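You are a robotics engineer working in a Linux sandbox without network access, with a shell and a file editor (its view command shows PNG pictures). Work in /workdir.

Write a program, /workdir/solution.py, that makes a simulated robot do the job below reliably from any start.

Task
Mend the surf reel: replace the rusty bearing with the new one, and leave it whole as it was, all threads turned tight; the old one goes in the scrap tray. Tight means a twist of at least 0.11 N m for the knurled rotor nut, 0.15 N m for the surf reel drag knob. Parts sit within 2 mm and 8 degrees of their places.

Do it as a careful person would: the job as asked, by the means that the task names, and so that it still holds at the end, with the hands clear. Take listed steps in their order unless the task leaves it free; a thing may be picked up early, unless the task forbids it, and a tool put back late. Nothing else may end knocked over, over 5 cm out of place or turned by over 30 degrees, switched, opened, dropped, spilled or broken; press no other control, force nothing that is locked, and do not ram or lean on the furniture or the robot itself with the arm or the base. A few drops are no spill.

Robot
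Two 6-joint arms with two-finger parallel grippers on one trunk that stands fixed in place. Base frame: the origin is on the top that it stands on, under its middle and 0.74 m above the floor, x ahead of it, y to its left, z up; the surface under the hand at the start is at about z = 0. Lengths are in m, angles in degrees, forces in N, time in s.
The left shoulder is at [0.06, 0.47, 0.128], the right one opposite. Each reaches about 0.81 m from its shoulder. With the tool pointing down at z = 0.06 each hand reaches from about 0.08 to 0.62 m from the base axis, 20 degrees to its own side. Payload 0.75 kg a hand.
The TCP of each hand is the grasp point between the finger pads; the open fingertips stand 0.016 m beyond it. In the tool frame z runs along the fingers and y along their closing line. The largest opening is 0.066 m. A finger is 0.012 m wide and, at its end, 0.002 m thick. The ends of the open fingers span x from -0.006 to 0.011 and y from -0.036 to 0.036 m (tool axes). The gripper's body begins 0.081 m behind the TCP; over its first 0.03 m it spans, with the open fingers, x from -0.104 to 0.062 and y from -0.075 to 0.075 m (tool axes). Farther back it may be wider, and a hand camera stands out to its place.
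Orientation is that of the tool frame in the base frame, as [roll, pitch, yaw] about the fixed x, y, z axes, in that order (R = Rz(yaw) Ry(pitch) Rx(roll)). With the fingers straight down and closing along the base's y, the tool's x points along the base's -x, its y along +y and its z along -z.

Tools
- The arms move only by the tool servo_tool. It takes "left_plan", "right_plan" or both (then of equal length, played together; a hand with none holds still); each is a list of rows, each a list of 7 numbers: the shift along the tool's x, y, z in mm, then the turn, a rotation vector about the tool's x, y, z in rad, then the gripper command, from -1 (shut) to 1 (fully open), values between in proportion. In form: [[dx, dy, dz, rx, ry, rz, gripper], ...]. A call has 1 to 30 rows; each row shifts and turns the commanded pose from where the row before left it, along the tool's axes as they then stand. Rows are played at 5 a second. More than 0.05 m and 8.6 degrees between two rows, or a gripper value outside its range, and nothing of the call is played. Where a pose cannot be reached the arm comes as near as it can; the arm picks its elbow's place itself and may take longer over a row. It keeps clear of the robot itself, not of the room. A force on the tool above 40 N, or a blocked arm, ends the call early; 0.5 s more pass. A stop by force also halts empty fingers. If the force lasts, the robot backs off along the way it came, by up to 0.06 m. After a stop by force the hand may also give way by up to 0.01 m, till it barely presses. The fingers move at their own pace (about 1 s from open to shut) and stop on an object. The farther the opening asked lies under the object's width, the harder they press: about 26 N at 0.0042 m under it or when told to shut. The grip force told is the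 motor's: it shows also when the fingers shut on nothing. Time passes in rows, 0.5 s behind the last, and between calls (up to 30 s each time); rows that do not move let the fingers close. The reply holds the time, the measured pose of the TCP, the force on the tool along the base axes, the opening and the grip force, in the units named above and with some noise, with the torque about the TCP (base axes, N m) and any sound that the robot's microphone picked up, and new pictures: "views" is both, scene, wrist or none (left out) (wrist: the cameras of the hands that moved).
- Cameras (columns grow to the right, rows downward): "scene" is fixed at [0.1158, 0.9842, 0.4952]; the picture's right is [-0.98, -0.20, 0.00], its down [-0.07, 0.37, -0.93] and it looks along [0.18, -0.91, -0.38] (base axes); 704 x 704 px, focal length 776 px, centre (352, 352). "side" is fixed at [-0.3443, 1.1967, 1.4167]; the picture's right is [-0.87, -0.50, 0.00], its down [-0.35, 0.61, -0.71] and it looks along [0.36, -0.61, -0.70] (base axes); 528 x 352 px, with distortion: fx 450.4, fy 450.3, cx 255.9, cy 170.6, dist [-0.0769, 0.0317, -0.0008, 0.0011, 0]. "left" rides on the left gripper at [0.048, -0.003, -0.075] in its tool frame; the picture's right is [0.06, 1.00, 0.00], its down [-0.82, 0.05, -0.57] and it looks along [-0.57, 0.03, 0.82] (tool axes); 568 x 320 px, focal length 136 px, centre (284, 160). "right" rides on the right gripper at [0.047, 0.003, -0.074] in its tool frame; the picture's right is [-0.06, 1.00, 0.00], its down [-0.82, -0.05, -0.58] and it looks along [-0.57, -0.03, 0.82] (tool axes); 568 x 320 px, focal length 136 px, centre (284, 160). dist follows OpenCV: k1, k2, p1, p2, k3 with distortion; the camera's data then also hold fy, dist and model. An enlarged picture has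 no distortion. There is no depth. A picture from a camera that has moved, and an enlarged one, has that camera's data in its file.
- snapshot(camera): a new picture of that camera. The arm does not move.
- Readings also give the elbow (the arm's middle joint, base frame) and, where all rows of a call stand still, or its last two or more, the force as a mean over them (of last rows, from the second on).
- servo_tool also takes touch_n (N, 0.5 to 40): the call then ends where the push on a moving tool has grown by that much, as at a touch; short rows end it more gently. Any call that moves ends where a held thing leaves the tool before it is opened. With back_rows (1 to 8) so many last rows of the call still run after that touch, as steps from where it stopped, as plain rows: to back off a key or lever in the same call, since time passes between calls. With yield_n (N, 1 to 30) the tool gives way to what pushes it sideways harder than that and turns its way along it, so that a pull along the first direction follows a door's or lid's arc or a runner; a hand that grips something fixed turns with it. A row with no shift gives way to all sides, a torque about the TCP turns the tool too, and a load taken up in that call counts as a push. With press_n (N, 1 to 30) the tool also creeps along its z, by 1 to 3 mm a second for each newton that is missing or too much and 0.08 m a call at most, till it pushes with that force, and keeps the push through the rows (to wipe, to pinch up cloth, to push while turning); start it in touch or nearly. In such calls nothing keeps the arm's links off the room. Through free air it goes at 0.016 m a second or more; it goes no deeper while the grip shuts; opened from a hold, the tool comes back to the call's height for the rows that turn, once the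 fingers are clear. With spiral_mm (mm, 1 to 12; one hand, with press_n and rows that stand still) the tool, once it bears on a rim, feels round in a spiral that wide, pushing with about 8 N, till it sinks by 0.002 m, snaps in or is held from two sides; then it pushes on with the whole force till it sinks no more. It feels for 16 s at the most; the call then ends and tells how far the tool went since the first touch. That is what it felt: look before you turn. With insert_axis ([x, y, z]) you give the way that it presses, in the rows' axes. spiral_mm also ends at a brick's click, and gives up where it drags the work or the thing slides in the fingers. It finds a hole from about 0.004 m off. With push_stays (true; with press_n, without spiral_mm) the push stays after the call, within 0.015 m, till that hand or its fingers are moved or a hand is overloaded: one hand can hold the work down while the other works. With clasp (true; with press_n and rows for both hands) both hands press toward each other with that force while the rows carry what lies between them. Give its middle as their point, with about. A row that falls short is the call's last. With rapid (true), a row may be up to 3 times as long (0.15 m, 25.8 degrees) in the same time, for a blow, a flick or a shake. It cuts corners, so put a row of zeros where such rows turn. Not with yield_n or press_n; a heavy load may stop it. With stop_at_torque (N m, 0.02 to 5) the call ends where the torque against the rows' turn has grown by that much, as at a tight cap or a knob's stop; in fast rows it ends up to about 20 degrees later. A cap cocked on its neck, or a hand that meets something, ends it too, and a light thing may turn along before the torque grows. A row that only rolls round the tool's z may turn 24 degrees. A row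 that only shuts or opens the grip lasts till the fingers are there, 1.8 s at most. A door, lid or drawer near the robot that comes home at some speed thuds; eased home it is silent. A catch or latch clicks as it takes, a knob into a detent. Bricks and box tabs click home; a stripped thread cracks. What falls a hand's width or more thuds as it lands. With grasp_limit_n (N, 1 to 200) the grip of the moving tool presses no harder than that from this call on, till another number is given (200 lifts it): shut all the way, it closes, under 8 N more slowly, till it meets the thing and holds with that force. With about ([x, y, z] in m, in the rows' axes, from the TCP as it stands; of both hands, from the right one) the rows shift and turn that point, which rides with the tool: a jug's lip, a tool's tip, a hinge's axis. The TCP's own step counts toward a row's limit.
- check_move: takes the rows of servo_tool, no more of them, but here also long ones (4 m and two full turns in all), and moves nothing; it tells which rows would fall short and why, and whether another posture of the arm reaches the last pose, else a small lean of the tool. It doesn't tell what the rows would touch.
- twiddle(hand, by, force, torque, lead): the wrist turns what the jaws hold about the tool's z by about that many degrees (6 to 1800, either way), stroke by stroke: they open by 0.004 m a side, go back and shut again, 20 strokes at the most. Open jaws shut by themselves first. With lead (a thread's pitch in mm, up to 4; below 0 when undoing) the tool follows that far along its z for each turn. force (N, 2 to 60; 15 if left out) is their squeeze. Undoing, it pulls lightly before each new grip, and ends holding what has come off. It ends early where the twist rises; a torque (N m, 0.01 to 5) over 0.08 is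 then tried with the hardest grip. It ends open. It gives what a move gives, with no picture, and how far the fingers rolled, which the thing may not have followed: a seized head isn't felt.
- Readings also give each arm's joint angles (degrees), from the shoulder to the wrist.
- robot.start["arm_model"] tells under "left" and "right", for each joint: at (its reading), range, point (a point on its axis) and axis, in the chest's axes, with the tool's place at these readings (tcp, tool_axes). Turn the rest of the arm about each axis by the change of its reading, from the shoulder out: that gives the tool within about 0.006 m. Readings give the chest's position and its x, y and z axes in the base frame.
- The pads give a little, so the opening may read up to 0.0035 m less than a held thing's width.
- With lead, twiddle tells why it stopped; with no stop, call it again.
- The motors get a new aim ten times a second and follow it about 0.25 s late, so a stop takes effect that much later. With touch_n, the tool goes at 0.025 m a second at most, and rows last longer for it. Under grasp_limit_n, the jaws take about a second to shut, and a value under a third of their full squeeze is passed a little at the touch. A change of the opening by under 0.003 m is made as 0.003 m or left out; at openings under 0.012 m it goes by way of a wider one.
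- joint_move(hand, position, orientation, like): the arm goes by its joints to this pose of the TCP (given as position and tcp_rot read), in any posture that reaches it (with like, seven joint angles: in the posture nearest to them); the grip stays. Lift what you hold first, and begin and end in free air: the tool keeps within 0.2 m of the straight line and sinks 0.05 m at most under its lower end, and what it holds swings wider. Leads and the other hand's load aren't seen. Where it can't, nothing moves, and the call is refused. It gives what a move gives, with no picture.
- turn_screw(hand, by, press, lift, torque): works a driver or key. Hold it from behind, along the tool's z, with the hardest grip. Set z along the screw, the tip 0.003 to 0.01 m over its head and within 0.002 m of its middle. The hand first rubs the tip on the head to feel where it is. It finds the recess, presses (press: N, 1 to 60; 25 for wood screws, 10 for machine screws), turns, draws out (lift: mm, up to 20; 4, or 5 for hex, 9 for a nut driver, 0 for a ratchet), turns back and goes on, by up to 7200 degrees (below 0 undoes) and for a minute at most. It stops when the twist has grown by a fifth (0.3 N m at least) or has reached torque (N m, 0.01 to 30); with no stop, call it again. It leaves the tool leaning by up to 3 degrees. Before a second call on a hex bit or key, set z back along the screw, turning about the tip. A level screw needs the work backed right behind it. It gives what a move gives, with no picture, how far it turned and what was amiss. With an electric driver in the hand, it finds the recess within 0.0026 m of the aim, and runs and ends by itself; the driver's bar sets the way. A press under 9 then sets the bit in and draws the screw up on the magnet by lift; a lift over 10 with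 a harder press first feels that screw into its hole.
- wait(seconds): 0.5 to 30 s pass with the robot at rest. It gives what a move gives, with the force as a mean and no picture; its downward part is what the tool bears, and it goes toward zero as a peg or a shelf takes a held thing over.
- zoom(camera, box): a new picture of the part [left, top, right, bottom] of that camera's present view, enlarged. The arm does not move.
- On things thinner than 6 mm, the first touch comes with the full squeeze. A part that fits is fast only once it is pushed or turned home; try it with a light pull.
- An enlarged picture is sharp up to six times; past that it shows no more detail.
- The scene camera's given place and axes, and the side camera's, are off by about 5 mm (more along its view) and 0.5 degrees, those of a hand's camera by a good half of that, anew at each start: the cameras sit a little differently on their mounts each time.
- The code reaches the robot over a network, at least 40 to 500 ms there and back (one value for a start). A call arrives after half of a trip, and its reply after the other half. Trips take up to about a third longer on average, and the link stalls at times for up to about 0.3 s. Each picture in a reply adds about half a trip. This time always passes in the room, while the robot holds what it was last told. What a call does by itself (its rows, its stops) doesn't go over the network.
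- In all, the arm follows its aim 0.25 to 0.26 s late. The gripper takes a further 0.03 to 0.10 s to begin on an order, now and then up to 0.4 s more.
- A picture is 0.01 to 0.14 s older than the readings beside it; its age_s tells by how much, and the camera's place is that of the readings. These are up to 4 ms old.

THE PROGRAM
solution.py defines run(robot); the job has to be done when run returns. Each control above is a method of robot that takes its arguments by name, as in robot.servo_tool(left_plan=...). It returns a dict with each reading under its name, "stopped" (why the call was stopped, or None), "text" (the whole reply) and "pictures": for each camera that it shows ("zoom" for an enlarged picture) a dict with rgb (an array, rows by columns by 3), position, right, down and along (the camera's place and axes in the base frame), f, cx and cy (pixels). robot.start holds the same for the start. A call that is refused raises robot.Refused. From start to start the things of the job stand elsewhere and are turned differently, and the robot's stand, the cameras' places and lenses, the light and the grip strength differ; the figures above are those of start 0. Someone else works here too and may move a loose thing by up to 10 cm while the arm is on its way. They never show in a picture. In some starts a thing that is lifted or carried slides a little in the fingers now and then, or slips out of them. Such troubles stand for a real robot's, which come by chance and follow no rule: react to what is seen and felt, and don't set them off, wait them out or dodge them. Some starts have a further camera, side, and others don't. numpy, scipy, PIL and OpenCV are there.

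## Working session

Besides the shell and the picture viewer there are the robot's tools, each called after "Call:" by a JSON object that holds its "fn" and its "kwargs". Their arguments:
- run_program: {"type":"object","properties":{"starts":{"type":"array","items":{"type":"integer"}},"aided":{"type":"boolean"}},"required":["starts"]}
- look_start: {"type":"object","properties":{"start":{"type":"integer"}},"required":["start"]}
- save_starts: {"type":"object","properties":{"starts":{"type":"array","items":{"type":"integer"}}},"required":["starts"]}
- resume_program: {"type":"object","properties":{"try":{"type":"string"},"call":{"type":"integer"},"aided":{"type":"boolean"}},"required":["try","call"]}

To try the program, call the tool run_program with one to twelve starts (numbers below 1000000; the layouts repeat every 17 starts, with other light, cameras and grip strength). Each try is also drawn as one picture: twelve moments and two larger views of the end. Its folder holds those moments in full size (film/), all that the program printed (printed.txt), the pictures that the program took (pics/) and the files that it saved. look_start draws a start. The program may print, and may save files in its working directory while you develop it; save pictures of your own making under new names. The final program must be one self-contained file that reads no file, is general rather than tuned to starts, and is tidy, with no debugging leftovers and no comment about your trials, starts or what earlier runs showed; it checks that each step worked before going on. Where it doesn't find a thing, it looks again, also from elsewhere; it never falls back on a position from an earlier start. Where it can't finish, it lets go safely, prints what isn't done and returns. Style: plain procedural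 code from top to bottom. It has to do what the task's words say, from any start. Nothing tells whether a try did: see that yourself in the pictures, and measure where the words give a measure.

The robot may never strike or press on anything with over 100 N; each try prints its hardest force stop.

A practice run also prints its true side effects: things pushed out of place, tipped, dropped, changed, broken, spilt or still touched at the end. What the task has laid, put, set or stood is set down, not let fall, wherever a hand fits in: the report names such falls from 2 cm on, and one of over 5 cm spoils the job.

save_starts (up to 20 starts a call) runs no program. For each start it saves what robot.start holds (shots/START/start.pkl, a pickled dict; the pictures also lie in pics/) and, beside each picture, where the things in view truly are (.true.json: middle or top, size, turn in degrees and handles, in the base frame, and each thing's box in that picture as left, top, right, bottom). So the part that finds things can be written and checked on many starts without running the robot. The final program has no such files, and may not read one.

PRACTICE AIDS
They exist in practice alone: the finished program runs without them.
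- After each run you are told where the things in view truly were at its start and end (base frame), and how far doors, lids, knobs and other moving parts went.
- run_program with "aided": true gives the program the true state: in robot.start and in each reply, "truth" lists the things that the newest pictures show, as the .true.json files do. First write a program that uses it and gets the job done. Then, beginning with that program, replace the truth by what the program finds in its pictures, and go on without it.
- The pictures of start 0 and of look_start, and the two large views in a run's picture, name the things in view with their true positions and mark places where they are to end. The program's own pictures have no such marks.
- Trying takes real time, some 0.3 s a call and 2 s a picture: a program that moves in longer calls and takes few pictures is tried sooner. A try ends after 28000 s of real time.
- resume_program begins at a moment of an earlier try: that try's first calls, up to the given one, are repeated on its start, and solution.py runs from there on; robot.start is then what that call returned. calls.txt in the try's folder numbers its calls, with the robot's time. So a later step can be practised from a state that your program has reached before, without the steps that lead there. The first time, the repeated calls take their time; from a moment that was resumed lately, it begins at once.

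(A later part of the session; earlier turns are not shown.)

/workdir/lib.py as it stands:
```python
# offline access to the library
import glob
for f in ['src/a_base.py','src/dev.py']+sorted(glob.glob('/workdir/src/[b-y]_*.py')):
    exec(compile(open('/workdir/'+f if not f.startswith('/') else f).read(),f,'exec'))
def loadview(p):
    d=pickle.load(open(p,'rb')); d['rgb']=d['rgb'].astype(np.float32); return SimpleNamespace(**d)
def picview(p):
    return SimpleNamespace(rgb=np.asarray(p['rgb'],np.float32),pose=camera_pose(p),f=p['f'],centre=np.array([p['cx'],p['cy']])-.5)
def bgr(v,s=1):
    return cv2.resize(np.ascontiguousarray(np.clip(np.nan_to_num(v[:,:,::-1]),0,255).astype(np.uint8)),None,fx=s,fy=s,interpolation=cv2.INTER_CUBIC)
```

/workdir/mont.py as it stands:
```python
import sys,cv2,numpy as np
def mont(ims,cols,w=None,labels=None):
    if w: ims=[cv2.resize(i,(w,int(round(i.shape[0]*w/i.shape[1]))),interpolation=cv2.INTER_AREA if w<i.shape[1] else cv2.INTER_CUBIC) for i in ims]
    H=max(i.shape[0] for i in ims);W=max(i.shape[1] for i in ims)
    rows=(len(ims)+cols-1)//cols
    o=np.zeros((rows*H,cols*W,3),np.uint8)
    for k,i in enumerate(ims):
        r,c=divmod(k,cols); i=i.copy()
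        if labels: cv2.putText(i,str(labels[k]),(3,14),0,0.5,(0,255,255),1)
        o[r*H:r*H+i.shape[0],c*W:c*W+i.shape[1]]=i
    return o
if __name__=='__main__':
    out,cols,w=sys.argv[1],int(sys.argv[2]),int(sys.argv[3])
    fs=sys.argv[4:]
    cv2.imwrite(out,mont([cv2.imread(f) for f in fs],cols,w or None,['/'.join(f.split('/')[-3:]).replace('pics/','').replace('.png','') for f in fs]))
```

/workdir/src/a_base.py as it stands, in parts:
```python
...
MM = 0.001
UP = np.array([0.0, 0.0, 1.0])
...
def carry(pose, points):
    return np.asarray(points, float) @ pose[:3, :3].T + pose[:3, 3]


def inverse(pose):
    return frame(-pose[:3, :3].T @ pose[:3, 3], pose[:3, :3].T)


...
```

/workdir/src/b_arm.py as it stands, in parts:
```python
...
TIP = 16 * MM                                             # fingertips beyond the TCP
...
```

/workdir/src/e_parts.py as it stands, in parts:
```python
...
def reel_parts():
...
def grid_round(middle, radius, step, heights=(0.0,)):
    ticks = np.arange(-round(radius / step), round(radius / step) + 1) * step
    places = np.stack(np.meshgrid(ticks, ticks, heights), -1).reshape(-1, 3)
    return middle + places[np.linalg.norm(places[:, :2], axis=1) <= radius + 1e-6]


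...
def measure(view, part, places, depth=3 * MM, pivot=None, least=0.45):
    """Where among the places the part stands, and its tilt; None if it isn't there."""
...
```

```bash
cd /workdir && grep -v -e '^settled' -e 'hover' -e 'reel rotor (' runs/029_start1/printed.txt | sed -e 's/; the commanded pose is now the measured one.*//' -e "s/\[\]$//" | cut -c1-190 | head -190
```

```text
at part t 503.2 p [ 280.2 -519.6   42.3] tilt [-0.2 -0. ] yaw -269.6 F [0.1, 0.7, 1.4] T [0.02, 0.08, 0.01] w 0.0559 0.1  
grab t 505.0 p [ 280.  -519.6   42.1] tilt [-0.2  0.1] yaw -269.6 F [2.2, 0.2, 5.7] T [0.0, -0.1, 0.01] w 0.0468 33.1  
view 204 in hand
stand fit 205 31 63 0 [ 0.3  0.  -0.2] [ 0.03 -0.22 -0.06]
down 218 t 520.0 p [ 291.6 -177.5  219.6] tilt [0.3 0.3] yaw -268.4 F [1.0, 1.3, 1.0] T [-0.02, 0.01, 0.01] w 0.0468 33.3  
down 205 t 523.2 p [ 291.8 -179.6  204.9] tilt [-0.2 -0. ] yaw -268.3 F [-0.1, 0.4, 0.4] T [-0.06, 0.07, -0.01] w 0.0468 32.6  
down 190 t 525.3 p [ 291.4 -179.9  189.6] tilt [ 0.1 -0.3] yaw -268.9 F [0.4, -0.4, 0.7] T [-0.04, 0.07, 0.0] w 0.0468 33.1  
down 175 t 527.3 p [ 290.6 -179.   175.5] tilt [-0.1 -0.1] yaw -268.4 F [0.3, 0.1, 0.6] T [-0.06, 0.02, -0.02] w 0.0468 33.3  
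down 168 t 529.0 p [ 291.1 -179.5  167.7] tilt [-0.1 -0.1] yaw -268.3 F [-0.2, 0.8, 0.2] T [-0.05, 0.06, 0.0] w 0.0468 32.5  
down 150 t 531.2 p [ 291.5 -179.5  150.1] tilt [-0.   0.6] yaw -268.6 F [-0.7, 0.5, 1.1] T [-0.05, 0.05, 0.03] w 0.0468 32.5  
down 130 t 533.6 p [ 291.1 -179.1  131.4] tilt [ 0.5 -0.1] yaw -268.4 F [1.3, 1.6, 1.4] T [-0.08, 0.04, 0.01] w 0.0468 32.6  
down 127 t 535.3 p [ 291.  -179.1  126.9] tilt [-0.2  0.1] yaw -268.4 F [0.5, 2.0, 1.5] T [-0.06, 0.01, 0.02] w 0.0468 32.8  
down 125 t 536.7 p [ 291.1 -179.   125.3] tilt [-0.  -0.1] yaw -268.2 F [0.3, 1.8, 5.6] T [-0.01, 0.0, -0.05] w 0.0468 33.1  
where {'name': 'knurled rotor nut', 'centre': [0.379, -0.532, 0.005], 'size': [0.025, 0.025, 0.01], 'yaw': 150.0, 'tilt': 0, 'foot_top_z': [0.0, 0.01]}
at part t 572.8 p [ 379.3 -532.3   19.1] tilt [ 0.2 -0. ] yaw -0.2 F [0.7, 0.7, -1.5] T [-0.01, -0.07, 0.0] w 0.0359 0.0  
grab t 574.1 p [ 378.8 -533.1   20.6] tilt [ 0.3 -0. ] yaw -0.3 F [1.1, -0.4, 0.8] T [0.01, -0.04, 0.0] w 0.0237 33.2  
view 209 in hand
stand fit 210 32 78 0 [-0.  -0.6 -0.4] [ 0.17 -0.17 -0.04]
down 193 t 587.5 p [ 291.4 -180.8  194.2] tilt [0.3 0.1] yaw -88.4 F [-0.3, 0.9, 1.3] T [-0.06, 0.05, 0.03] w 0.0237 33.6  
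down 182 t 590.6 p [ 290.6 -182.5  181.9] tilt [-0.4 -0.3] yaw -88.3 F [0.7, 0.6, 1.0] T [-0.08, 0.05, 0.04] w 0.0237 33.1  
down 162 t 592.8 p [ 291.2 -182.   162.2] tilt [ 0.3 -0.1] yaw -88.4 F [0.6, 0.1, 1.5] T [-0.06, 0.05, 0.01] w 0.0237 32.5  
    knurled rotor nut ([0.29, -0.18, 0.147], [0.025, 0.025, 0.01], 62.0, 0, [0.142, 0.152])
down 158 t 595.9 p [ 291.1 -180.7  158.8] tilt [0.2 0.3] yaw -88.6 F [1.9, 1.6, -0.1] T [-0.05, 0.02, -0.02] w 0.0237 32.9  
down 156 t 599.8 p [ 292.1 -182.3  155.8] tilt [ 0.1 -0.1] yaw -88.4 F [-0.1, 1.0, 2.0] T [-0.03, 0.04, -0.02] w 0.0237 33.2  
down 154 t 601.2 p [ 291.4 -181.7  155.4] tilt [ 0.1 -0.1] yaw -88.5 F [0.5, 0.0, 1.0] T [-0.03, 0.06, 0.0] w 0.0237 32.9  
down 152 t 602.6 p [ 291.3 -182.   151.5] tilt [-0.  -0.1] yaw -88.2 F [0.8, -1.5, 7.4] T [-0.1, 0.01, -0.02] w 0.0237 33.3  
down 150 t 604.1 p [ 291.3 -182.   151.4] tilt [-0.  -0.1] yaw -88.4 F [-1.5, -2.4, 10.7] T [-0.16, 0.04, 0.04] w 0.0237 32.8  
    knurled rotor nut ([0.29, -0.18, 0.137], [0.025, 0.025, 0.01], 62.0, 0, [0.132, 0.142])
STOPPED t 605.8 p [ 291.5 -182.1  151.3] tilt [-0.1  0.1] yaw -123.9 F [-0.8, -1.1, 11.4] T [-0.16, 0.03, 0.04] w 0.0237 32.8  ['right hand out of reach, approached as far as the arm can: ro
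STOP 0 t 605.8 p [ 291.5 -182.1  151.3] tilt [-0.1  0.1] yaw -123.9 F [-0.8, -1.1, 11.4] T [-0.16, 0.03, 0.04] w 0.0237 32.8  ['right hand out of reach, approached as far as the arm can: row
    knurled rotor nut ([0.29, -0.18, 0.136], [0.025, 0.025, 0.01], 26.0, 0, [0.131, 0.142])
    surf reel spool ([0.298, -0.399, 0.024], [0.059, 0.059, 0.048], -173.0, 0, [0.0, 0.048])
grab t 611.8 p [ 292.1 -182.2  147.9] tilt [-0.3  0.1] yaw 25.2 F [-0.4, -0.1, 1.4] T [0.01, -0.04, -0.03] w 0.0234 33.1  
  step j6 32.8 t 614.0 p [ 292.2 -182.2  147.8] tilt [-0.3  0. ] yaw 17.9 F [1.1, 0.1, 1.7] T [-0.11, -0.07, 0.02] w 0.0234 32.5  
  step j6 40.8 t 616.2 p [ 292.2 -182.3  147.8] tilt [-0.4  0. ] yaw 9.9 F [0.5, -0.9, 1.9] T [0.06, -0.04, 0.02] w 0.0234 33.1  
  step j6 49.0 t 618.5 p [ 292.2 -182.4  147.8] tilt [-0.3  0. ] yaw 1.6 F [0.3, -0.7, 1.2] T [0.19, 0.02, 0.01] w 0.0234 32.7  
  step j6 56.9 t 620.7 p [ 292.2 -182.4  147.7] tilt [-0.4  0. ] yaw -6.3 F [0.7, -0.6, 1.7] T [0.16, -0.03, 0.03] w 0.0234 32.3  
  step j6 64.6 t 623.0 p [ 292.2 -182.5  147.7] tilt [-0.4  0. ] yaw -14.0 F [-1.4, -2.8, 0.4] T [0.29, -0.03, -0.01] w 0.0234 33.2  
  step j6 72.8 t 625.2 p [ 292.2 -182.6  147.6] tilt [-0.4 -0. ] yaw -22.2 F [0.0, -2.6, 4.6] T [0.08, 0.01, 0.05] w 0.0234 33.2  
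  step j6 80.9 t 627.5 p [ 292.2 -182.7  147.6] tilt [-0.4 -0. ] yaw -30.3 F [-0.1, -1.9, 5.4] T [0.07, 0.01, 0.05] w 0.0234 33.3  
  step j6 88.9 t 629.9 p [ 291.9 -182.8  147.4] tilt [-0.4 -0. ] yaw -38.3 F [-1.1, -3.8, 1.2] T [0.25, -0.15, 0.05] w 0.0234 33.0  
  step j6 96.9 t 632.1 p [ 291.9 -182.9  147.3] tilt [-0.4 -0. ] yaw -46.3 F [-0.8, -2.6, 4.3] T [0.02, -0.01, 0.01] w 0.0234 33.3  
  step j6 105.0 t 634.4 p [ 291.8 -182.9  147.3] tilt [-0.3 -0.1] yaw -54.3 F [-0.6, -2.2, 4.3] T [0.02, -0.01, 0.04] w 0.0234 32.7  
  step j6 112.8 t 636.7 p [ 291.7 -183.   147.2] tilt [-0.3 -0.1] yaw -62.1 F [0.2, -1.6, 5.3] T [-0.02, -0.04, 0.05] w 0.0234 33.1  
  step j6 121.0 t 638.9 p [ 291.6 -183.   147.2] tilt [-0.4 -0. ] yaw -70.3 F [-1.3, -1.6, 4.7] T [-0.02, -0.06, 0.05] w 0.0234 33.1  
  step j6 128.7 t 641.3 p [ 291.5 -183.   147.2] tilt [-0.4 -0. ] yaw -78.0 F [-2.4, -2.3, 3.1] T [-0.03, -0.28, 0.03] w 0.0234 32.8  
  step j6 137.1 t 643.6 p [ 291.4 -183.   147.1] tilt [-0.4 -0. ] yaw -86.4 F [-2.5, -3.8, 3.4] T [-0.05, -0.2, 0.04] w 0.0234 32.5  
  step j6 145.1 t 646.0 p [ 291.3 -182.9  147.3] tilt [-0.3 -0.1] yaw -94.3 F [-1.4, -3.4, 3.9] T [-0.06, -0.18, 0.02] w 0.0234 32.6  
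  step j6 152.8 t 648.4 p [ 291.2 -182.9  147.3] tilt [-0.4 -0. ] yaw -102.0 F [-1.6, -3.9, 4.1] T [-0.13, -0.29, 0.07] w 0.0234 33.0  
  step j6 160.8 t 650.6 p [ 291.2 -182.9  147.2] tilt [-0.4  0. ] yaw -110.1 F [-1.8, -4.0, 4.1] T [-0.06, -0.04, 0.07] w 0.0234 33.0  
  step j6 168.7 t 652.9 p [ 291.1 -182.9  147.2] tilt [-0.4 -0. ] yaw -118.0 F [-1.8, -3.3, 3.8] T [-0.07, -0.04, 0.01] w 0.0234 33.3  
grab t 658.5 p [ 291.5 -182.5  146.9] tilt [-0.4  0.3] yaw 31.3 F [-2.0, -2.5, 0.6] T [0.0, -0.06, -0.01] w 0.0234 33.1  
  step j6 26.8 t 660.7 p [ 291.5 -182.5  146.9] tilt [-0.4  0.1] yaw 23.8 F [-0.1, -2.7, 0.3] T [0.03, -0.08, 0.01] w 0.0234 32.9  
  step j6 35.0 t 663.2 p [ 291.6 -182.5  146.8] tilt [-0.4  0.2] yaw 15.6 F [0.4, -2.3, 2.2] T [0.04, 0.04, 0.05] w 0.0234 33.0  
  step j6 43.0 t 665.5 p [ 291.6 -182.5  146.8] tilt [-0.4  0.1] yaw 7.7 F [0.2, -2.0, 0.0] T [0.11, -0.08, 0.02] w 0.0234 33.4  
  step j6 50.9 t 667.7 p [ 291.5 -182.5  146.8] tilt [-0.5  0.1] yaw -0.3 F [0.8, -0.3, 0.0] T [0.1, -0.09, -0.01] w 0.0234 32.8  
  step j6 59.1 t 670.0 p [ 291.6 -182.4  146.8] tilt [-0.5  0.1] yaw -8.5 F [0.9, -1.1, 2.1] T [0.09, 0.03, 0.04] w 0.0234 32.7  
  step j6 67.0 t 672.2 p [ 291.6 -182.4  146.7] tilt [-0.4  0.1] yaw -16.4 F [0.0, -0.9, 1.9] T [0.12, 0.04, 0.03] w 0.0234 33.3  
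  step j6 75.1 t 674.5 p [ 291.6 -182.4  146.7] tilt [-0.4  0. ] yaw -24.4 F [-0.2, -1.7, 0.2] T [0.18, -0.11, 0.03] w 0.0234 32.8  
    knurled rotor nut ([0.29, -0.18, 0.136], [0.025, 0.025, 0.01], -172.0, 0, [0.131, 0.141])
    surf reel spool ([0.298, -0.399, 0.024], [0.059, 0.059, 0.048], -173.0, 0, [0.0, 0.048])
grab t 679.9 p [ 290.2 -181.7  146.6] tilt [-0.6  0. ] yaw -204.5 F [0.3, -1.4, 2.4] T [-0.03, 0.03, 0.01] w 0.0234 32.7  
stroke 1 t 683.1 p [ 292.7 -182.7  145.9] tilt [-0.4  0. ] yaw -24.3 F [0.3, -3.6, 0.1] T [0.3, -0.23, 0.04] w 0.0234 32.7  
    knurled rotor nut ([0.29, -0.18, 0.135], [0.025, 0.025, 0.01], 8.0, 0, [0.13, 0.14])
    surf reel spool ([0.298, -0.399, 0.024], [0.059, 0.059, 0.048], -173.0, 0, [0.0, 0.048])
grab t 688.6 p [ 290.8 -181.9  145.8] tilt [-0.5 -0.1] yaw -204.7 F [-0.8, -1.2, 4.2] T [-0.06, 0.08, 0.0] w 0.0237 33.4  
stroke 2 t 691.8 p [ 292.3 -182.8  145.1] tilt [-0.3 -0. ] yaw -23.9 F [-0.1, -3.2, 2.1] T [0.17, -0.09, 0.04] w 0.0237 33.0  
    knurled rotor nut ([0.29, -0.18, 0.135], [0.025, 0.025, 0.01], -171.0, 0, [0.13, 0.14])
    surf reel spool ([0.298, -0.399, 0.024], [0.059, 0.059, 0.048], -173.0, 0, [0.0, 0.048])
grab t 697.4 p [ 290.5 -182.   144.8] tilt [-0.5 -0.1] yaw -204.6 F [-0.6, -0.6, 4.2] T [-0.03, 0.09, -0.03] w 0.0234 33.2  
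stroke 3 t 700.6 p [ 292.2 -182.7  144.3] tilt [-0.4  0. ] yaw -23.9 F [0.7, -1.9, 0.8] T [0.17, -0.11, 0.02] w 0.0234 32.8  
    knurled rotor nut ([0.29, -0.18, 0.134], [0.025, 0.025, 0.01], 10.0, 0, [0.129, 0.139])
    surf reel spool ([0.298, -0.399, 0.024], [0.059, 0.059, 0.048], -173.0, 0, [0.0, 0.048])
grab t 706.1 p [ 290.2 -181.8  143.9] tilt [-0.5 -0. ] yaw -204.7 F [-2.0, -1.5, 3.2] T [0.03, 0.03, 0.0] w 0.0237 32.4  
stroke 4 t 709.4 p [ 292.6 -183.   143.5] tilt [-0.3 -0. ] yaw -23.9 F [-0.9, -3.7, 0.1] T [0.12, -0.15, 0.01] w 0.0237 32.9  
    knurled rotor nut ([0.29, -0.18, 0.133], [0.025, 0.025, 0.01], -170.0, 0, [0.128, 0.138])
    surf reel spool ([0.298, -0.399, 0.024], [0.059, 0.059, 0.048], -173.0, 0, [0.0, 0.048])
grab t 714.7 p [ 290.9 -182.1  143.2] tilt [-0.5 -0.1] yaw -204.7 F [-1.1, -2.5, 3.6] T [0.05, 0.02, -0.01] w 0.0234 33.1  
stroke 5 t 717.9 p [ 292.  -182.8  142.5] tilt [-0.4 -0.1] yaw -24.3 F [0.0, -2.3, 0.6] T [0.26, -0.14, 0.0] w 0.0234 32.5  
    knurled rotor nut ([0.29, -0.18, 0.133], [0.025, 0.025, 0.01], 11.0, 0, [0.128, 0.138])
    surf reel spool ([0.298, -0.399, 0.024], [0.059, 0.059, 0.048], -173.0, 0, [0.0, 0.048])
grab t 723.3 p [ 290.3 -181.7  142.4] tilt [-0.7 -0.1] yaw -204.6 F [-1.6, -1.4, 3.1] T [0.03, 0.0, 0.02] w 0.0237 33.2  
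stroke 6 t 727.0 p [ 292.4 -183.   141.9] tilt [-0.4 -0.1] yaw -24.2 F [0.8, -1.4, 0.2] T [0.26, -0.14, 0.04] w 0.0234 32.6  
    knurled rotor nut ([0.29, -0.18, 0.132], [0.025, 0.025, 0.01], -169.0, 0, [0.127, 0.137])
    surf reel spool ([0.298, -0.399, 0.024], [0.059, 0.059, 0.048], -173.0, 0, [0.0, 0.048])
grab t 732.4 p [ 290.2 -181.7  141.5] tilt [-0.7 -0.1] yaw -204.6 F [-1.0, -2.2, 2.4] T [0.04, -0.01, 0.01] w 0.0234 32.8  
stroke 7 t 736.1 p [ 292.7 -182.9  141.1] tilt [-0.3 -0. ] yaw -24.4 F [0.3, -1.6, 2.6] T [0.24, -0.06, 0.03] w 0.0234 32.9  
    knurled rotor nut ([0.29, -0.18, 0.131], [0.025, 0.025, 0.01], 12.0, 0, [0.126, 0.136])
    surf reel spool ([0.298, -0.399, 0.024], [0.059, 0.059, 0.048], -173.0, 0, [0.0, 0.048])
grab t 741.4 p [ 290.2 -181.8  140.6] tilt [-0.5 -0. ] yaw -204.6 F [-0.1, -0.5, 1.6] T [-0.01, 0.06, 0.01] w 0.0234 33.0  
STOPPED t 745.0 p [ 292.7 -182.8  140.1] tilt [-0.4 -0. ] yaw -21.9 F [0.2, 1.5, -0.3] T [0.28, -0.11, -0.03] w 0.0234 32.4 stopped in row 8 (right hand): the torque grew by the amount asked
STOP 8 t 745.0 p [ 292.7 -182.8  140.1] tilt [-0.4 -0. ] yaw -21.9 F [0.2, 1.5, -0.3] T [0.28, -0.11, -0.03] w 0.0234 32.4 stopped in row 8 (right hand): the torque grew by the amount asked
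    knurled rotor nut ([0.29, -0.18, 0.131], [0.025, 0.025, 0.01], -165.0, 0, [0.126, 0.136])
    surf reel spool ([0.298, -0.399, 0.024], [0.059, 0.059, 0.048], -173.0, 0, [0.0, 0.048])
  step j6 79.3 t 747.7 p [ 292.7 -182.9  140.1] tilt [-0.3 -0.1] yaw -28.7 F [-0.4, -0.7, 0.5] T [0.26, -0.11, 0.05] w 0.0234 33.2  
  step j6 87.4 t 749.9 p [ 292.6 -183.1  140.1] tilt [-0.4 -0.1] yaw -36.8 F [-0.9, -0.9, -0.6] T [0.19, -0.13, 0.08] w 0.0234 33.0  
  step j6 95.1 t 752.2 p [ 292.5 -183.2  140.1] tilt [-0.4 -0.1] yaw -44.6 F [0.1, -1.6, -0.3] T [0.13, -0.12, 0.09] w 0.0234 32.8  
  step j6 103.3 t 754.5 p [ 292.3 -183.3  140.1] tilt [-0.4 -0.1] yaw -52.8 F [0.4, -0.6, 0.4] T [0.13, -0.17, 0.09] w 0.0234 32.6  
  step j6 111.1 t 756.7 p [ 292.1 -183.4  140.1] tilt [-0.5 -0.2] yaw -60.5 F [-1.7, -1.8, -0.3] T [0.2, -0.24, 0.06] w 0.0234 33.6  
  step j6 119.4 t 758.9 p [ 291.9 -183.4  140.2] tilt [-0.5 -0.2] yaw -68.8 F [-2.2, -2.4, 0.3] T [0.11, -0.24, 0.07] w 0.0234 33.7  
  step j6 127.3 t 761.1 p [ 291.8 -183.5  140.1] tilt [-0.6 -0.2] yaw -76.7 F [-1.6, -2.3, 3.5] T [0.0, -0.05, 0.09] w 0.0234 33.1  
  step j6 135.3 t 763.4 p [ 291.6 -183.5  140.2] tilt [-0.6 -0.3] yaw -84.7 F [-2.3, -1.8, -0.4] T [0.03, -0.25, 0.03] w 0.0234 32.6  
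  step j6 143.5 t 765.7 p [ 291.2 -183.4  140.2] tilt [-0.5 -0.3] yaw -92.7 F [-3.0, -2.5, 1.5] T [-0.05, -0.13, 0.05] w 0.0234 32.8  
  step j6 151.7 t 767.9 p [ 291.1 -183.3  140.1] tilt [-0.5 -0.3] yaw -100.9 F [-3.3, -2.7, 2.1] T [-0.07, -0.14, 0.04] w 0.0234 32.8  
  step j6 159.4 t 770.3 p [ 290.9 -183.3  140.1] tilt [-0.5 -0.3] yaw -108.6 F [-1.7, -2.1, 3.2] T [-0.04, 0.01, 0.07] w 0.0234 32.5  
  step j6 167.5 t 772.6 p [ 290.8 -183.2  140.2] tilt [-0.4 -0.4] yaw -116.6 F [-2.7, -1.5, -0.3] T [0.05, -0.08, 0.06] w 0.0234 33.0  
grab t 777.3 p [ 291.1 -182.7  140.2] tilt [-0.4 -0.1] yaw 32.6 F [-1.4, -1.4, 0.1] T [0.1, 0.0, 0.03] w 0.0234 33.1  
  step j6 25.6 t 779.6 p [ 291.1 -182.7  140.2] tilt [-0.4 -0.1] yaw 25.2 F [-2.3, -0.9, 0.8] T [0.03, -0.02, 0.03] w 0.0234 32.9  
  step j6 33.6 t 781.9 p [ 291.  -182.5  140.2] tilt [-0.5 -0.1] yaw 17.2 F [-0.8, 1.3, 0.7] T [-0.01, -0.03, 0.04] w 0.0234 33.5  
  step j6 41.4 t 784.1 p [ 291.  -182.4  140.1] tilt [-0.6  0. ] yaw 9.3 F [-0.5, 0.7, 0.6] T [-0.02, 0.01, 0.01] w 0.0234 32.9  
  step j6 49.3 t 786.4 p [ 291.  -182.4  140.1] tilt [-0.5 -0.1] yaw 1.4 F [-1.4, -1.6, 0.3] T [0.12, -0.05, 0.08] w 0.0234 33.2  
  step j6 57.5 t 788.6 p [ 291.1 -182.3  140.1] tilt [-0.6 -0. ] yaw -6.8 F [-1.0, -0.7, -0.5] T [0.11, -0.1, 0.01] w 0.0234 33.0  
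  step j6 66.0 t 791.0 p [ 291.1 -182.2  140.1] tilt [-0.5 -0.2] yaw -15.2 F [-1.3, -0.6, -0.1] T [0.18, -0.09, 0.05] w 0.0234 33.1  
  step j6 73.5 t 793.3 p [ 291.1 -182.2  140.1] tilt [-0.5 -0.1] yaw -22.8 F [-1.9, -1.5, -0.1] T [0.11, -0.09, 0.02] w 0.0234 32.9  
  step j6 81.7 t 795.5 p [ 291.2 -182.2  140. ] tilt [-0.6 -0.1] yaw -31.0 F [-0.9, -1.2, 0.6] T [0.12, -0.12, 0.04] w 0.0234 32.6  
  step j6 89.3 t 797.7 p [ 291.1 -182.2  140.1] tilt [-0.5 -0. ] yaw -38.6 F [-0.8, 0.5, 0.2] T [0.05, -0.12, 0.06] w 0.0234 33.0  
  step j6 97.5 t 800.0 p [ 291.2 -182.2  140.1] tilt [-0.5 -0. ] yaw -46.8 F [-0.8, 0.0, 0.9] T [0.09, -0.09, 0.0] w 0.0234 32.9  
  step j6 105.5 t 802.2 p [ 291.2 -182.2  140.1] tilt [-0.5 -0. ] yaw -54.8 F [0.8, 0.0, 0.0] T [0.09, -0.11, 0.05] w 0.0234 33.1  
  step j6 113.4 t 804.6 p [ 291.3 -182.1  140. ] tilt [-0.5  0. ] yaw -62.7 F [0.3, 0.8, -0.6] T [0.04, -0.11, 0.07] w 0.0234 32.7  
  step j6 121.4 t 806.8 p [ 291.3 -182.1  140. ] tilt [-0.5  0. ] yaw -70.7 F [0.0, 1.0, 0.1] T [0.04, -0.14, 0.06] w 0.0234 32.9  
    knurled rotor nut ([0.29, -0.18, 0.13], [0.025, 0.025, 0.01], -2.0, 0, [0.125, 0.135])
    surf reel spool ([0.298, -0.399, 0.024], [0.059, 0.059, 0.048], -173.0, 0, [0.0, 0.048])
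grab t 812.2 p [ 291.6 -183.   140.4] tilt [-0.4 -0.2] yaw -251.4 F [-0.6, 0.1, -0.1] T [-0.02, 0.01, 0.03] w 0.0234 32.9  
STOPPED t 814.9 p [ 290.8 -182.1  140.1] tilt [-0.4 -0.1] yaw -4.8 F [-0.7, -0.9, 0.7] T [0.11, -0.07, -0.07] w 0.0234 32.8 stopped in row 6 (right hand): the torque grew by the amount asked
STOP 9 t 814.9 p [ 290.8 -182.1  140.1] tilt [-0.4 -0.1] yaw -4.8 F [-0.7, -0.9, 0.7] T [0.11, -0.07, -0.07] w 0.0234 32.8 stopped in row 6 (right hand): the torque grew by the amount asked
    knurled rotor nut ([0.29, -0.18, 0.13], [0.025, 0.025, 0.01], -117.0, 0, [0.125, 0.135])
    surf reel spool ([0.298, -0.399, 0.024], [0.059, 0.059, 0.048], -173.0, 0, [0.0, 0.048])
  step j6 62.5 t 817.6 p [ 290.8 -182.1  140.1] tilt [-0.5 -0.1] yaw -11.7 F [0.1, 0.2, -0.5] T [0.15, 0.01, 0.05] w 0.0234 33.7  
  step j6 70.7 t 819.9 p [ 290.8 -182.   140.1] tilt [-0.4 -0.1] yaw -19.9 F [1.0, 0.1, 0.1] T [0.16, -0.06, 0.02] w 0.0234 33.1  
  step j6 78.6 t 822.1 p [ 290.9 -182.   140.1] tilt [-0.4 -0. ] yaw -27.8 F [0.5, -0.2, -0.3] T [0.13, -0.06, 0.04] w 0.0234 33.1  
  step j6 86.6 t 824.4 p [ 290.9 -181.9  140.1] tilt [-0.4 -0. ] yaw -35.8 F [0.2, -0.3, 0.1] T [0.07, -0.05, 0.06] w 0.0234 33.3  
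  step j6 94.5 t 826.8 p [ 291.  -181.9  140.1] tilt [-0.4 -0. ] yaw -43.7 F [0.2, 0.2, -0.7] T [0.08, -0.1, 0.07] w 0.0234 33.1  
  step j6 102.4 t 829.2 p [ 291.  -181.8  140.1] tilt [-0.4  0. ] yaw -51.6 F [-0.5, -0.4, 0.4] T [0.18, -0.1, 0.09] w 0.0234 32.8  
  step j6 110.7 t 831.5 p [ 291.1 -181.8  140.1] tilt [-0.4  0.1] yaw -59.9 F [0.7, 0.7, 0.3] T [0.13, -0.1, 0.08] w 0.0234 32.7  
  step j6 118.5 t 833.9 p [ 291.1 -181.7  140.1] tilt [-0.4 -0. ] yaw -67.7 F [1.0, 0.5, 0.0] T [0.07, -0.12, 0.06] w 0.0234 32.8  
  step j6 126.6 t 836.2 p [ 291.2 -181.7  140.1] tilt [-0.3  0. ] yaw -75.8 F [0.6, 0.3, -1.0] T [0.03, -0.15, 0.05] w 0.0234 32.2  
  step j6 134.4 t 838.6 p [ 291.3 -181.7  140.1] tilt [-0.4  0. ] yaw -83.6 F [1.2, 0.8, -0.3] T [0.15, -0.24, 0.06] w 0.0234 33.0  
  step j6 142.5 t 840.8 p [ 291.7 -181.8  140.3] tilt [-0.4  0. ] yaw -91.8 F [1.4, 2.3, 0.8] T [0.02, -0.07, 0.09] w 0.0234 33.2  
  step j6 150.7 t 843.2 p [ 291.7 -181.8  140.3] tilt [-0.3  0. ] yaw -99.9 F [1.9, 1.9, 0.5] T [0.0, -0.07, 0.12] w 0.0234 33.4  
  step j6 158.6 t 845.5 p [ 291.8 -181.9  140.3] tilt [-0.3 -0. ] yaw -107.8 F [1.7, 1.2, -0.2] T [0.12, -0.24, 0.04] w 0.0234 32.9  
  step j6 166.7 t 847.7 p [ 291.9 -181.9  140.4] tilt [-0.2 -0.1] yaw -115.8 F [1.2, 0.7, 0.0] T [0.12, -0.14, 0.07] w 0.0234 32.7  
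grab t 852.4 p [ 291.1 -182.6  140.4] tilt [-0.5 -0.1] yaw 33.9 F [-0.6, -1.0, -0.2] T [0.07, 0.04, 0.0] w 0.0237 32.9  
  step j6 24.6 t 854.6 p [ 291.1 -182.5  140.4] tilt [-0.5 -0.1] yaw 26.1 F [0.8, 0.9, -0.2] T [0.11, 0.06, 0.05] w 0.0237 32.7  
  step j6 32.7 t 856.9 p [ 291.  -182.5  140.4] tilt [-0.6 -0.1] yaw 18.0 F [-0.7, 0.2, 0.0] T [0.09, 0.03, 0.02] w 0.0237 33.0  
  step j6 40.6 t 859.1 p [ 291.  -182.4  140.4] tilt [-0.5 -0.1] yaw 10.1 F [-0.1, 0.9, -0.1] T [0.0, 0.01, 0.05] w 0.0237 33.0  
  step j6 48.6 t 861.4 p [ 291.  -182.3  140.4] tilt [-0.5 -0.1] yaw 2.1 F [0.5, 1.0, -0.2] T [0.08, 0.02, 0.02] w 0.0237 32.9  
  step j6 56.6 t 863.6 p [ 291.  -182.3  140.3] tilt [-0.6 -0.1] yaw -5.9 F [1.1, 1.1, 0.1] T [0.03, -0.01, 0.03] w 0.0237 33.1  
  step j6 64.6 t 866.2 p [ 291.  -182.2  140.3] tilt [-0.5 -0.1] yaw -13.9 F [-0.1, -0.1, -0.1] T [0.21, 0.02, 0.06] w 0.0237 33.0  
  step j6 72.0 t 868.4 p [ 291.  -182.1  140.3] tilt [-0.6  0. ] yaw -21.3 F [0.3, 0.2, 0.3] T [0.12, -0.01, 0.12] w 0.0237 32.5  
  step j6 79.7 t 870.7 p [ 291.  -182.1  140.3] tilt [-0.5  0. ] yaw -29.0 F [0.5, -1.2, 0.6] T [0.12, -0.01, 0.18] w 0.0237 32.9  
  step j6 87.4 t 873.0 p [ 291.1 -182.   140.3] tilt [-0.5  0.1] yaw -36.7 F [0.6, -0.5, -0.5] T [0.11, -0.06, 0.2] w 0.0237 33.0  
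  step j6 95.4 t 875.3 p [ 290.4 -181.2  140.2] tilt [-0.5  0.1] yaw -44.6 F [1.0, 1.4, 1.0] T [-0.01, 0.05, 0.24] w 0.0234 33.2  
    knurled rotor nut ([0.29, -0.18, 0.129], [0.025, 0.025, 0.01], 61.0, 0, [0.124, 0.134])
    surf reel spool ([0.298, -0.399, 0.024], [0.059, 0.059, 0.048], -173.0, 0, [0.0, 0.048])
released t 877.0 p [ 290.4 -181.3  140.2] tilt [-0.5  0.1] yaw -45.9 F [-0.4, 0.1, 0.5] T [0.03, 0.0, -0.02] w 0.0335 0.1  
lifted t 881.0 p [ 290.9 -182.1  198.5] tilt [-0.8 -0.3] yaw -46.2 F [1.2, 0.3, -1.9] T [0.08, -0.03, -0.03] w 0.0335 0.0  
view 211 nut on reel
lifted t 885.0 p [ 290.6 -182.4  243.8] tilt [-0.7 -0.2] yaw -46.3 F [-1.9, -2.3, -2.0] T [0.07, -0.06, -0.01] w 0.0335 0.1  
real 355.0157072544098
where {'name': 'red shim washer', 'centre': [0.377, -0.47, 0.002], 'size': [0.019, 0.019, 0.004], 'yaw': 177.0, 'tilt': 0, 'foot_top_z': [0.0, 0.004]}
NOT settled [1.1 0.1 0.1] [ 0.  -0.1  0.1]
at part t 910.8 p [ 376.4 -470.6   16.4] tilt [-0.1 -0. ] yaw -0.1 F [3.7, 0.3, 0.1] T [0.03, 0.08, -0.02] w 0.0335 0.0  
grab t 912.0 p [ 376.2 -470.6   16.4] tilt [-0. -0.] yaw 0.0 F [2.4, -0.3, -0.5] T [0.0, 0.06, 0.02] w 0.0174 32.9  
view 215 in hand
stand fit 216 37 75 0 [-1.   0.7  0.5] [-0.17  0.01 -0.01]
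down 190 t 925.8 p [ 291.4 -178.5  189.2] tilt [-0.  -0.3] yaw -268.5 F [0.4, 0.3, 1.4] T [-0.1, 0.1, 0.01] w 0.0177 33.2  
down 182 t 927.5 p [ 291.3 -178.1  182.1] tilt [-0.2 -0. ] yaw -268.0 F [-0.6, 0.6, 6.9] T [-0.12, -0.02, -0.02] w 0.0177 33.0  
down 175 t 929.0 p [ 291.6 -177.6  180.5] tilt [0.8 0.6] yaw -268.4 F [-1.8, 0.1, 12.7] T [-0.11, 0.11, 0.0] w 0.0177 33.0  
BLOCKED
    red shim washer ([0.291, -0.174, 0.166], [0.019, 0.019, 0.004], -95.0, 17, [0.161, 0.171])
view 217 washer on reel
    red shim washer ([0.298, -0.099, 0.002], [0.019, 0.019, 0.004], 119.0, 0, [0.0, 0.004])
where {'name': 'surf reel spool', 'centre': [0.298, -0.399, 0.024], 'size': [0.059, 0.059, 0.048], 'yaw': -173.0, 'tilt': 0, 'foot_top_z': [0.0, 0.048]}
NOT settled [-0.6  0.1 -1.5] [-0.3  0.7  0. ]
at part t 966.6 p [ 299.1 -399.6   55.5] tilt [0.7 0.3] yaw -0.0 F [0.9, -0.1, -0.5] T [0.01, -0.05, 0.0] w 0.0658 0.1  
grab t 968.4 p [ 299.  -399.8   55.8] tilt [0.7 0.4] yaw 0.1 F [3.1, 0.6, -0.6] T [0.0, -0.06, 0.02] w 0.0559 32.9  
view 221 in hand
stand fit 222 36 62 0 [0.2 0.3 0.1] [-0.11  0.03  0.04]
down 226 t 981.5 p [ 290.7 -180.2  226.7] tilt [-0.1 -0. ] yaw -268.5 F [1.7, 2.7, 0.3] T [-0.06, 0.04, 0.03] w 0.0559 32.4  
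down 205 t 987.6 p [ 291.6 -180.2  204.7] tilt [ 0. -0.] yaw -268.2 F [0.7, 0.7, 0.8] T [-0.05, 0.02, 0.0] w 0.0559 33.0  
down 196 t 989.4 p [ 291.4 -180.7  196.3] tilt [ 0. -0.] yaw -268.6 F [0.4, 0.6, 1.0] T [-0.04, 0.04, -0.05] w 0.0559 32.5  
down 190 t 991.0 p [ 291.5 -180.5  190.1] tilt [ 0. -0.] yaw -268.6 F [-1.1, -0.2, 1.8] T [-0.05, 0.08, 0.03] w 0.0559 32.4  
down 175 t 993.1 p [ 291.1 -180.1  174.1] tilt [-0.1 -0. ] yaw -268.2 F [-0.3, 0.0, 0.1] T [-0.06, 0.06, 0.0] w 0.0559 32.7  
down 172 t 994.5 p [ 290.7 -180.3  172.1] tilt [-0.1 -0. ] yaw -268.4 F [-0.3, 1.7, 0.7] T [-0.07, 0.06, -0.01] w 0.0559 33.0  
down 170 t 995.9 p [ 291.2 -179.8  170.5] tilt [ 0.  -0.2] yaw -268.5 F [-1.6, 0.7, 5.9] T [0.01, 0.11, 0.0] w 0.0559 33.1  
down 168 t 997.4 p [ 291.1 -180.1  170.4] tilt [0.1 0.4] yaw -268.7 F [0.9, 2.3, 2.3] T [-0.11, 0.06, 0.0] w 0.0559 32.7  
    surf reel spool ([0.291, -0.18, 0.138], [0.059, 0.059, 0.048], -82.0, 0, [0.113, 0.162])
    surf reel spool ([0.29, -0.18, 0.138], [0.059, 0.059, 0.048], -82.0, 0, [0.114, 0.162])
where {'name': 'surf reel drag knob', 'centre': [0.377, -0.399, 0.009], 'size': [0.039, 0.039, 0.018], 'yaw': -1.0, 'tilt': 0, 'foot_top_z': [0.0, 0.018]}
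at part t 1027.8 p [ 377.5 -399.5   28. ] tilt [0.3 0.1] yaw 0.2 F [2.7, 0.3, -1.5] T [-0.04, 0.07, -0.01] w 0.0299 0.1  
```

```bash
cd /workdir
grep 'reel rotor (' runs/029_start1/printed.txt | awk '{print $9}' | uniq | tr '\n' ' '; echo; grep -v -e '^settled' runs/029_start1/printed.txt | tail -42 | cut -c1-150 | grep -e view -e down -e fit
python3 - <<'E'
exec(open('lib.py').read())
ims=[]
for r,n in [('029',204),('029',209),('029',215),('029',221),('029',226),('027',102),('029',211),('029',217),('014',8),('014',9),('014',10),('014',11)]:
    v=loadview('runs/%s_start1/views/%03d.pkl'%(r,n)); im=bgr(v.rgb); cv2.putText(im,'%s/%d z%.0f'%(r,n,v.tool[2,3]*1e3),(5,20),0,.7,(0,255,0),2); ims.append(im)
cv2.imwrite('v/a.png',cv2.resize(np.vstack([np.hstack(ims[i:i+3]) for i in range(0,12,3)]),None,fx=.8,fy=.8,interpolation=cv2.INTER_AREA))
E
```

```text
-92.0, -103.0, -100.0, -79.0, 
stand fit 227 30 70 0 [ 0.4 -0.8 -0.2] [ 0.17 -0.12 -0.02]
down 200 t 1051.3 p [ 291.2 -181.3  199.2] tilt [-0.3 -0.2] yaw -88.1 F [-1.7, -0.7, -0.1] T [0.04, -0.04, -0.04] w 0.006 32.5  []
down 196 t 1052.7 p [ 291.9 -182.8  198.5] tilt [0.5 0.2] yaw -88.6 F [2.0, 3.2, 0.7] T [-0.07, 0.06, 0.01] w 0.006 32.9  []
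down 193 t 1054.3 p [ 291.1 -181.4  192.4] tilt [-0.3 -0.2] yaw -88.4 F [0.2, -1.3, 6.0] T [-0.12, 0.01, -0.01] w 0.006 33.1  []
down 191 t 1055.8 p [ 291.1 -181.4  192.4] tilt [ 0.  -0.1] yaw -88.3 F [1.4, 1.1, 0.3] T [-0.16, 0.11, 0.02] w 0.006 33.3  []
down 189 t 1057.2 p [ 291.1 -181.5  192.2] tilt [0.1 0.4] yaw -88.4 F [-1.4, -2.5, 13.2] T [-0.17, 0.04, 0.05] w 0.006 33.0  []
```

View /workdir/v/a.png

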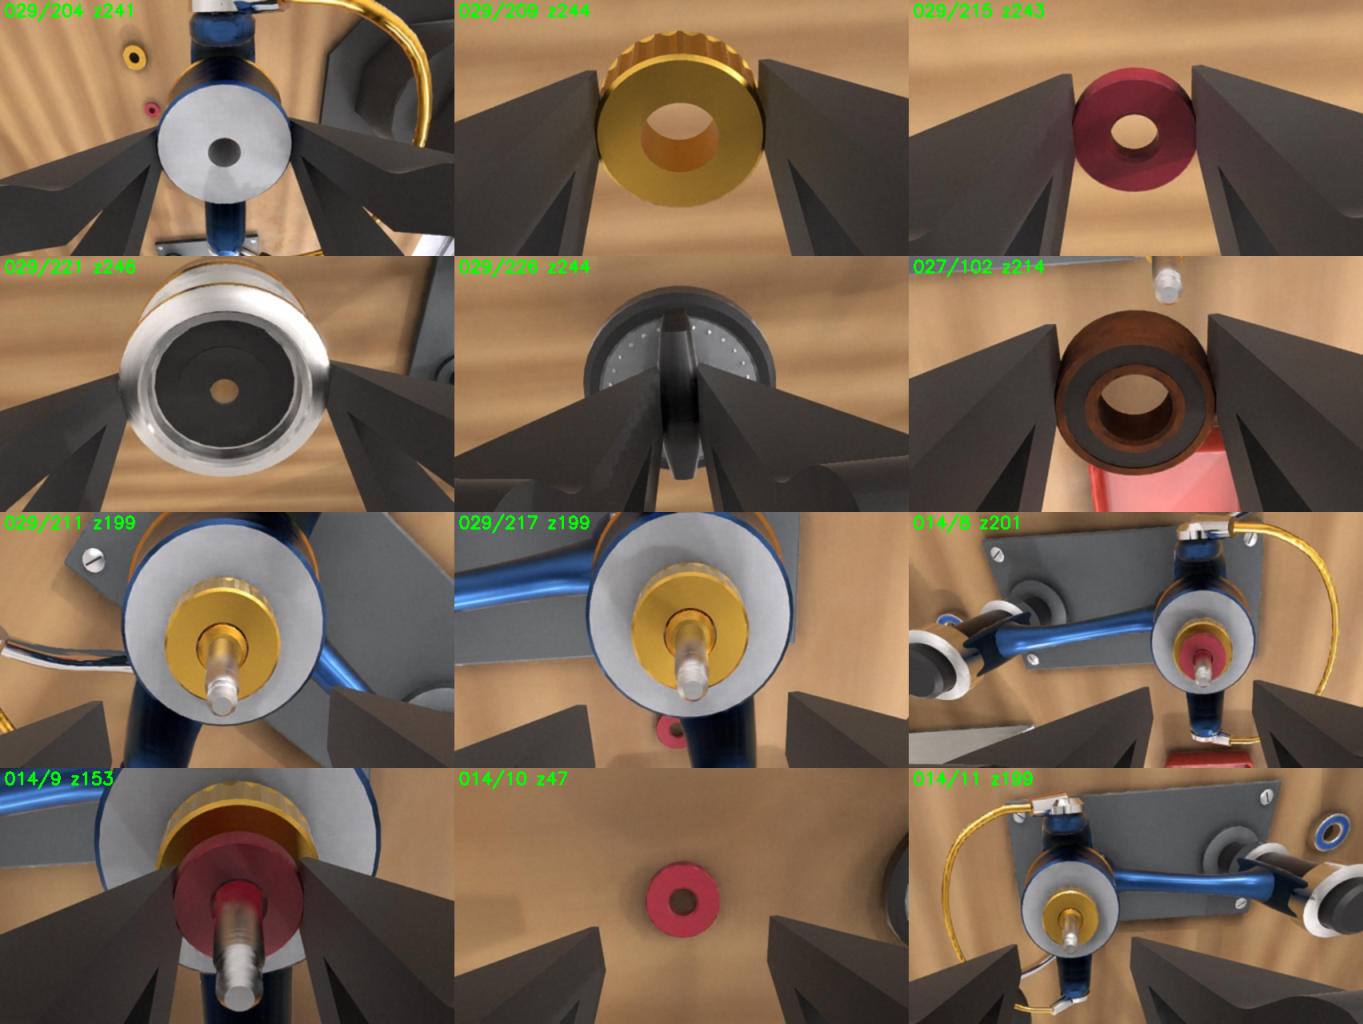

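```bash
cd /workdir && cat > t.py <<'E'
exec(open('lib.py').read())
import shutil; shutil.rmtree('fits',ignore_errors=True)
P=reel_parts(); ax=np.array([291.3,-181.4,0])*MM
hand=[('029',204,'rotor'),('029',209,'nut'),('029',215,'washer'),('029',221,'spool'),('029',226,'knob'),('027',102,'old')]
k=0
for r,n,p in hand:
    v=loadview('runs/%s_start1/views/%03d.pkl'%(r,n)); p=getattr(P,p); k+=1; v.n=k
    g=carry(v.tool,[p.ahead,0,TIP+p.hold]); m=measure(v,p,grid_round(g,6*MM,1*MM,np.arange(-4,5,2)*MM),pivot=v.tool[:3,1])
    if m: print('   in tool',(carry(inverse(v.tool),m.place)/MM).round(1),'nominal',p.ahead*1e3,(TIP+p.hold)*1e3)
for r,n,p in [('029',211,'nut'),('029',217,'nut'),('014',8,'washer'),('014',9,'washer'),('014',11,'nut'),('014',2,'knob')]:
    v=loadview('runs/%s_start1/views/%03d.pkl'%(r,n)); p=getattr(P,p); k+=1; v.n=k
    m=measure(v,p,grid_round(ax+p.seat*UP,4*MM,1*MM))
E
python3 t.py; python3 mont.py v/a.png 3 460 fits/*.jpg
```

```text
measure rotor 1 like 0.85 share 0.94 [ 284.2 -525.6  197.9] -0.2
   in tool [ 2.8 -0.6 42.7] nominal 2.5 43.0
measure rotor nut 2 like 0.91 share 0.92 [ 381.4 -534.1  225.4] -0.6
   in tool [ 0.3  0.  19. ] nominal 0.7 19.0
measure shim washer 3 like 0.91 share 0.73 [ 378.4 -472.7  225.1] -2.8
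   in tool [-1.7 -0.1 18.2] nominal 3.2 15.5
measure spool 4 like 0.91 share 0.88 [ 297.3 -401.1  189.4] 0.2
   in tool [ 1.9 -0.  56.6] nominal 2.0 53.5
measure drag knob 5 like 0.42 share 0.42 [ 379.1 -402.4  214.6] -0.7
measure rusty bearing 6 like 0.91 share 0.91 [ 297.8 -179.5  196.7] -1.3
   in tool [-2.7  0.2 17.5] nominal 1.2 16.7
measure rotor nut 7 like 0.79 share 0.75 [ 290.9 -181.   126.4] 0.0
measure rotor nut 8 like 0.82 share 0.75 [ 291.8 -181.9  127.4] 0.0
measure shim washer 9 like 0.48 share 0.27 [ 292.1 -178.2  135.8] 0.0
measure shim washer 10 like 0.35 share 0.15 [ 291.4 -185.3  138.8] 0.0
measure rotor nut 11 like 0.72 share 0.27 [ 290.5 -183.6  123.1] 0.0
measure drag knob 12 like 0.83 share 0.81 [ 291.2 -184.1  157.7] 0.0
```

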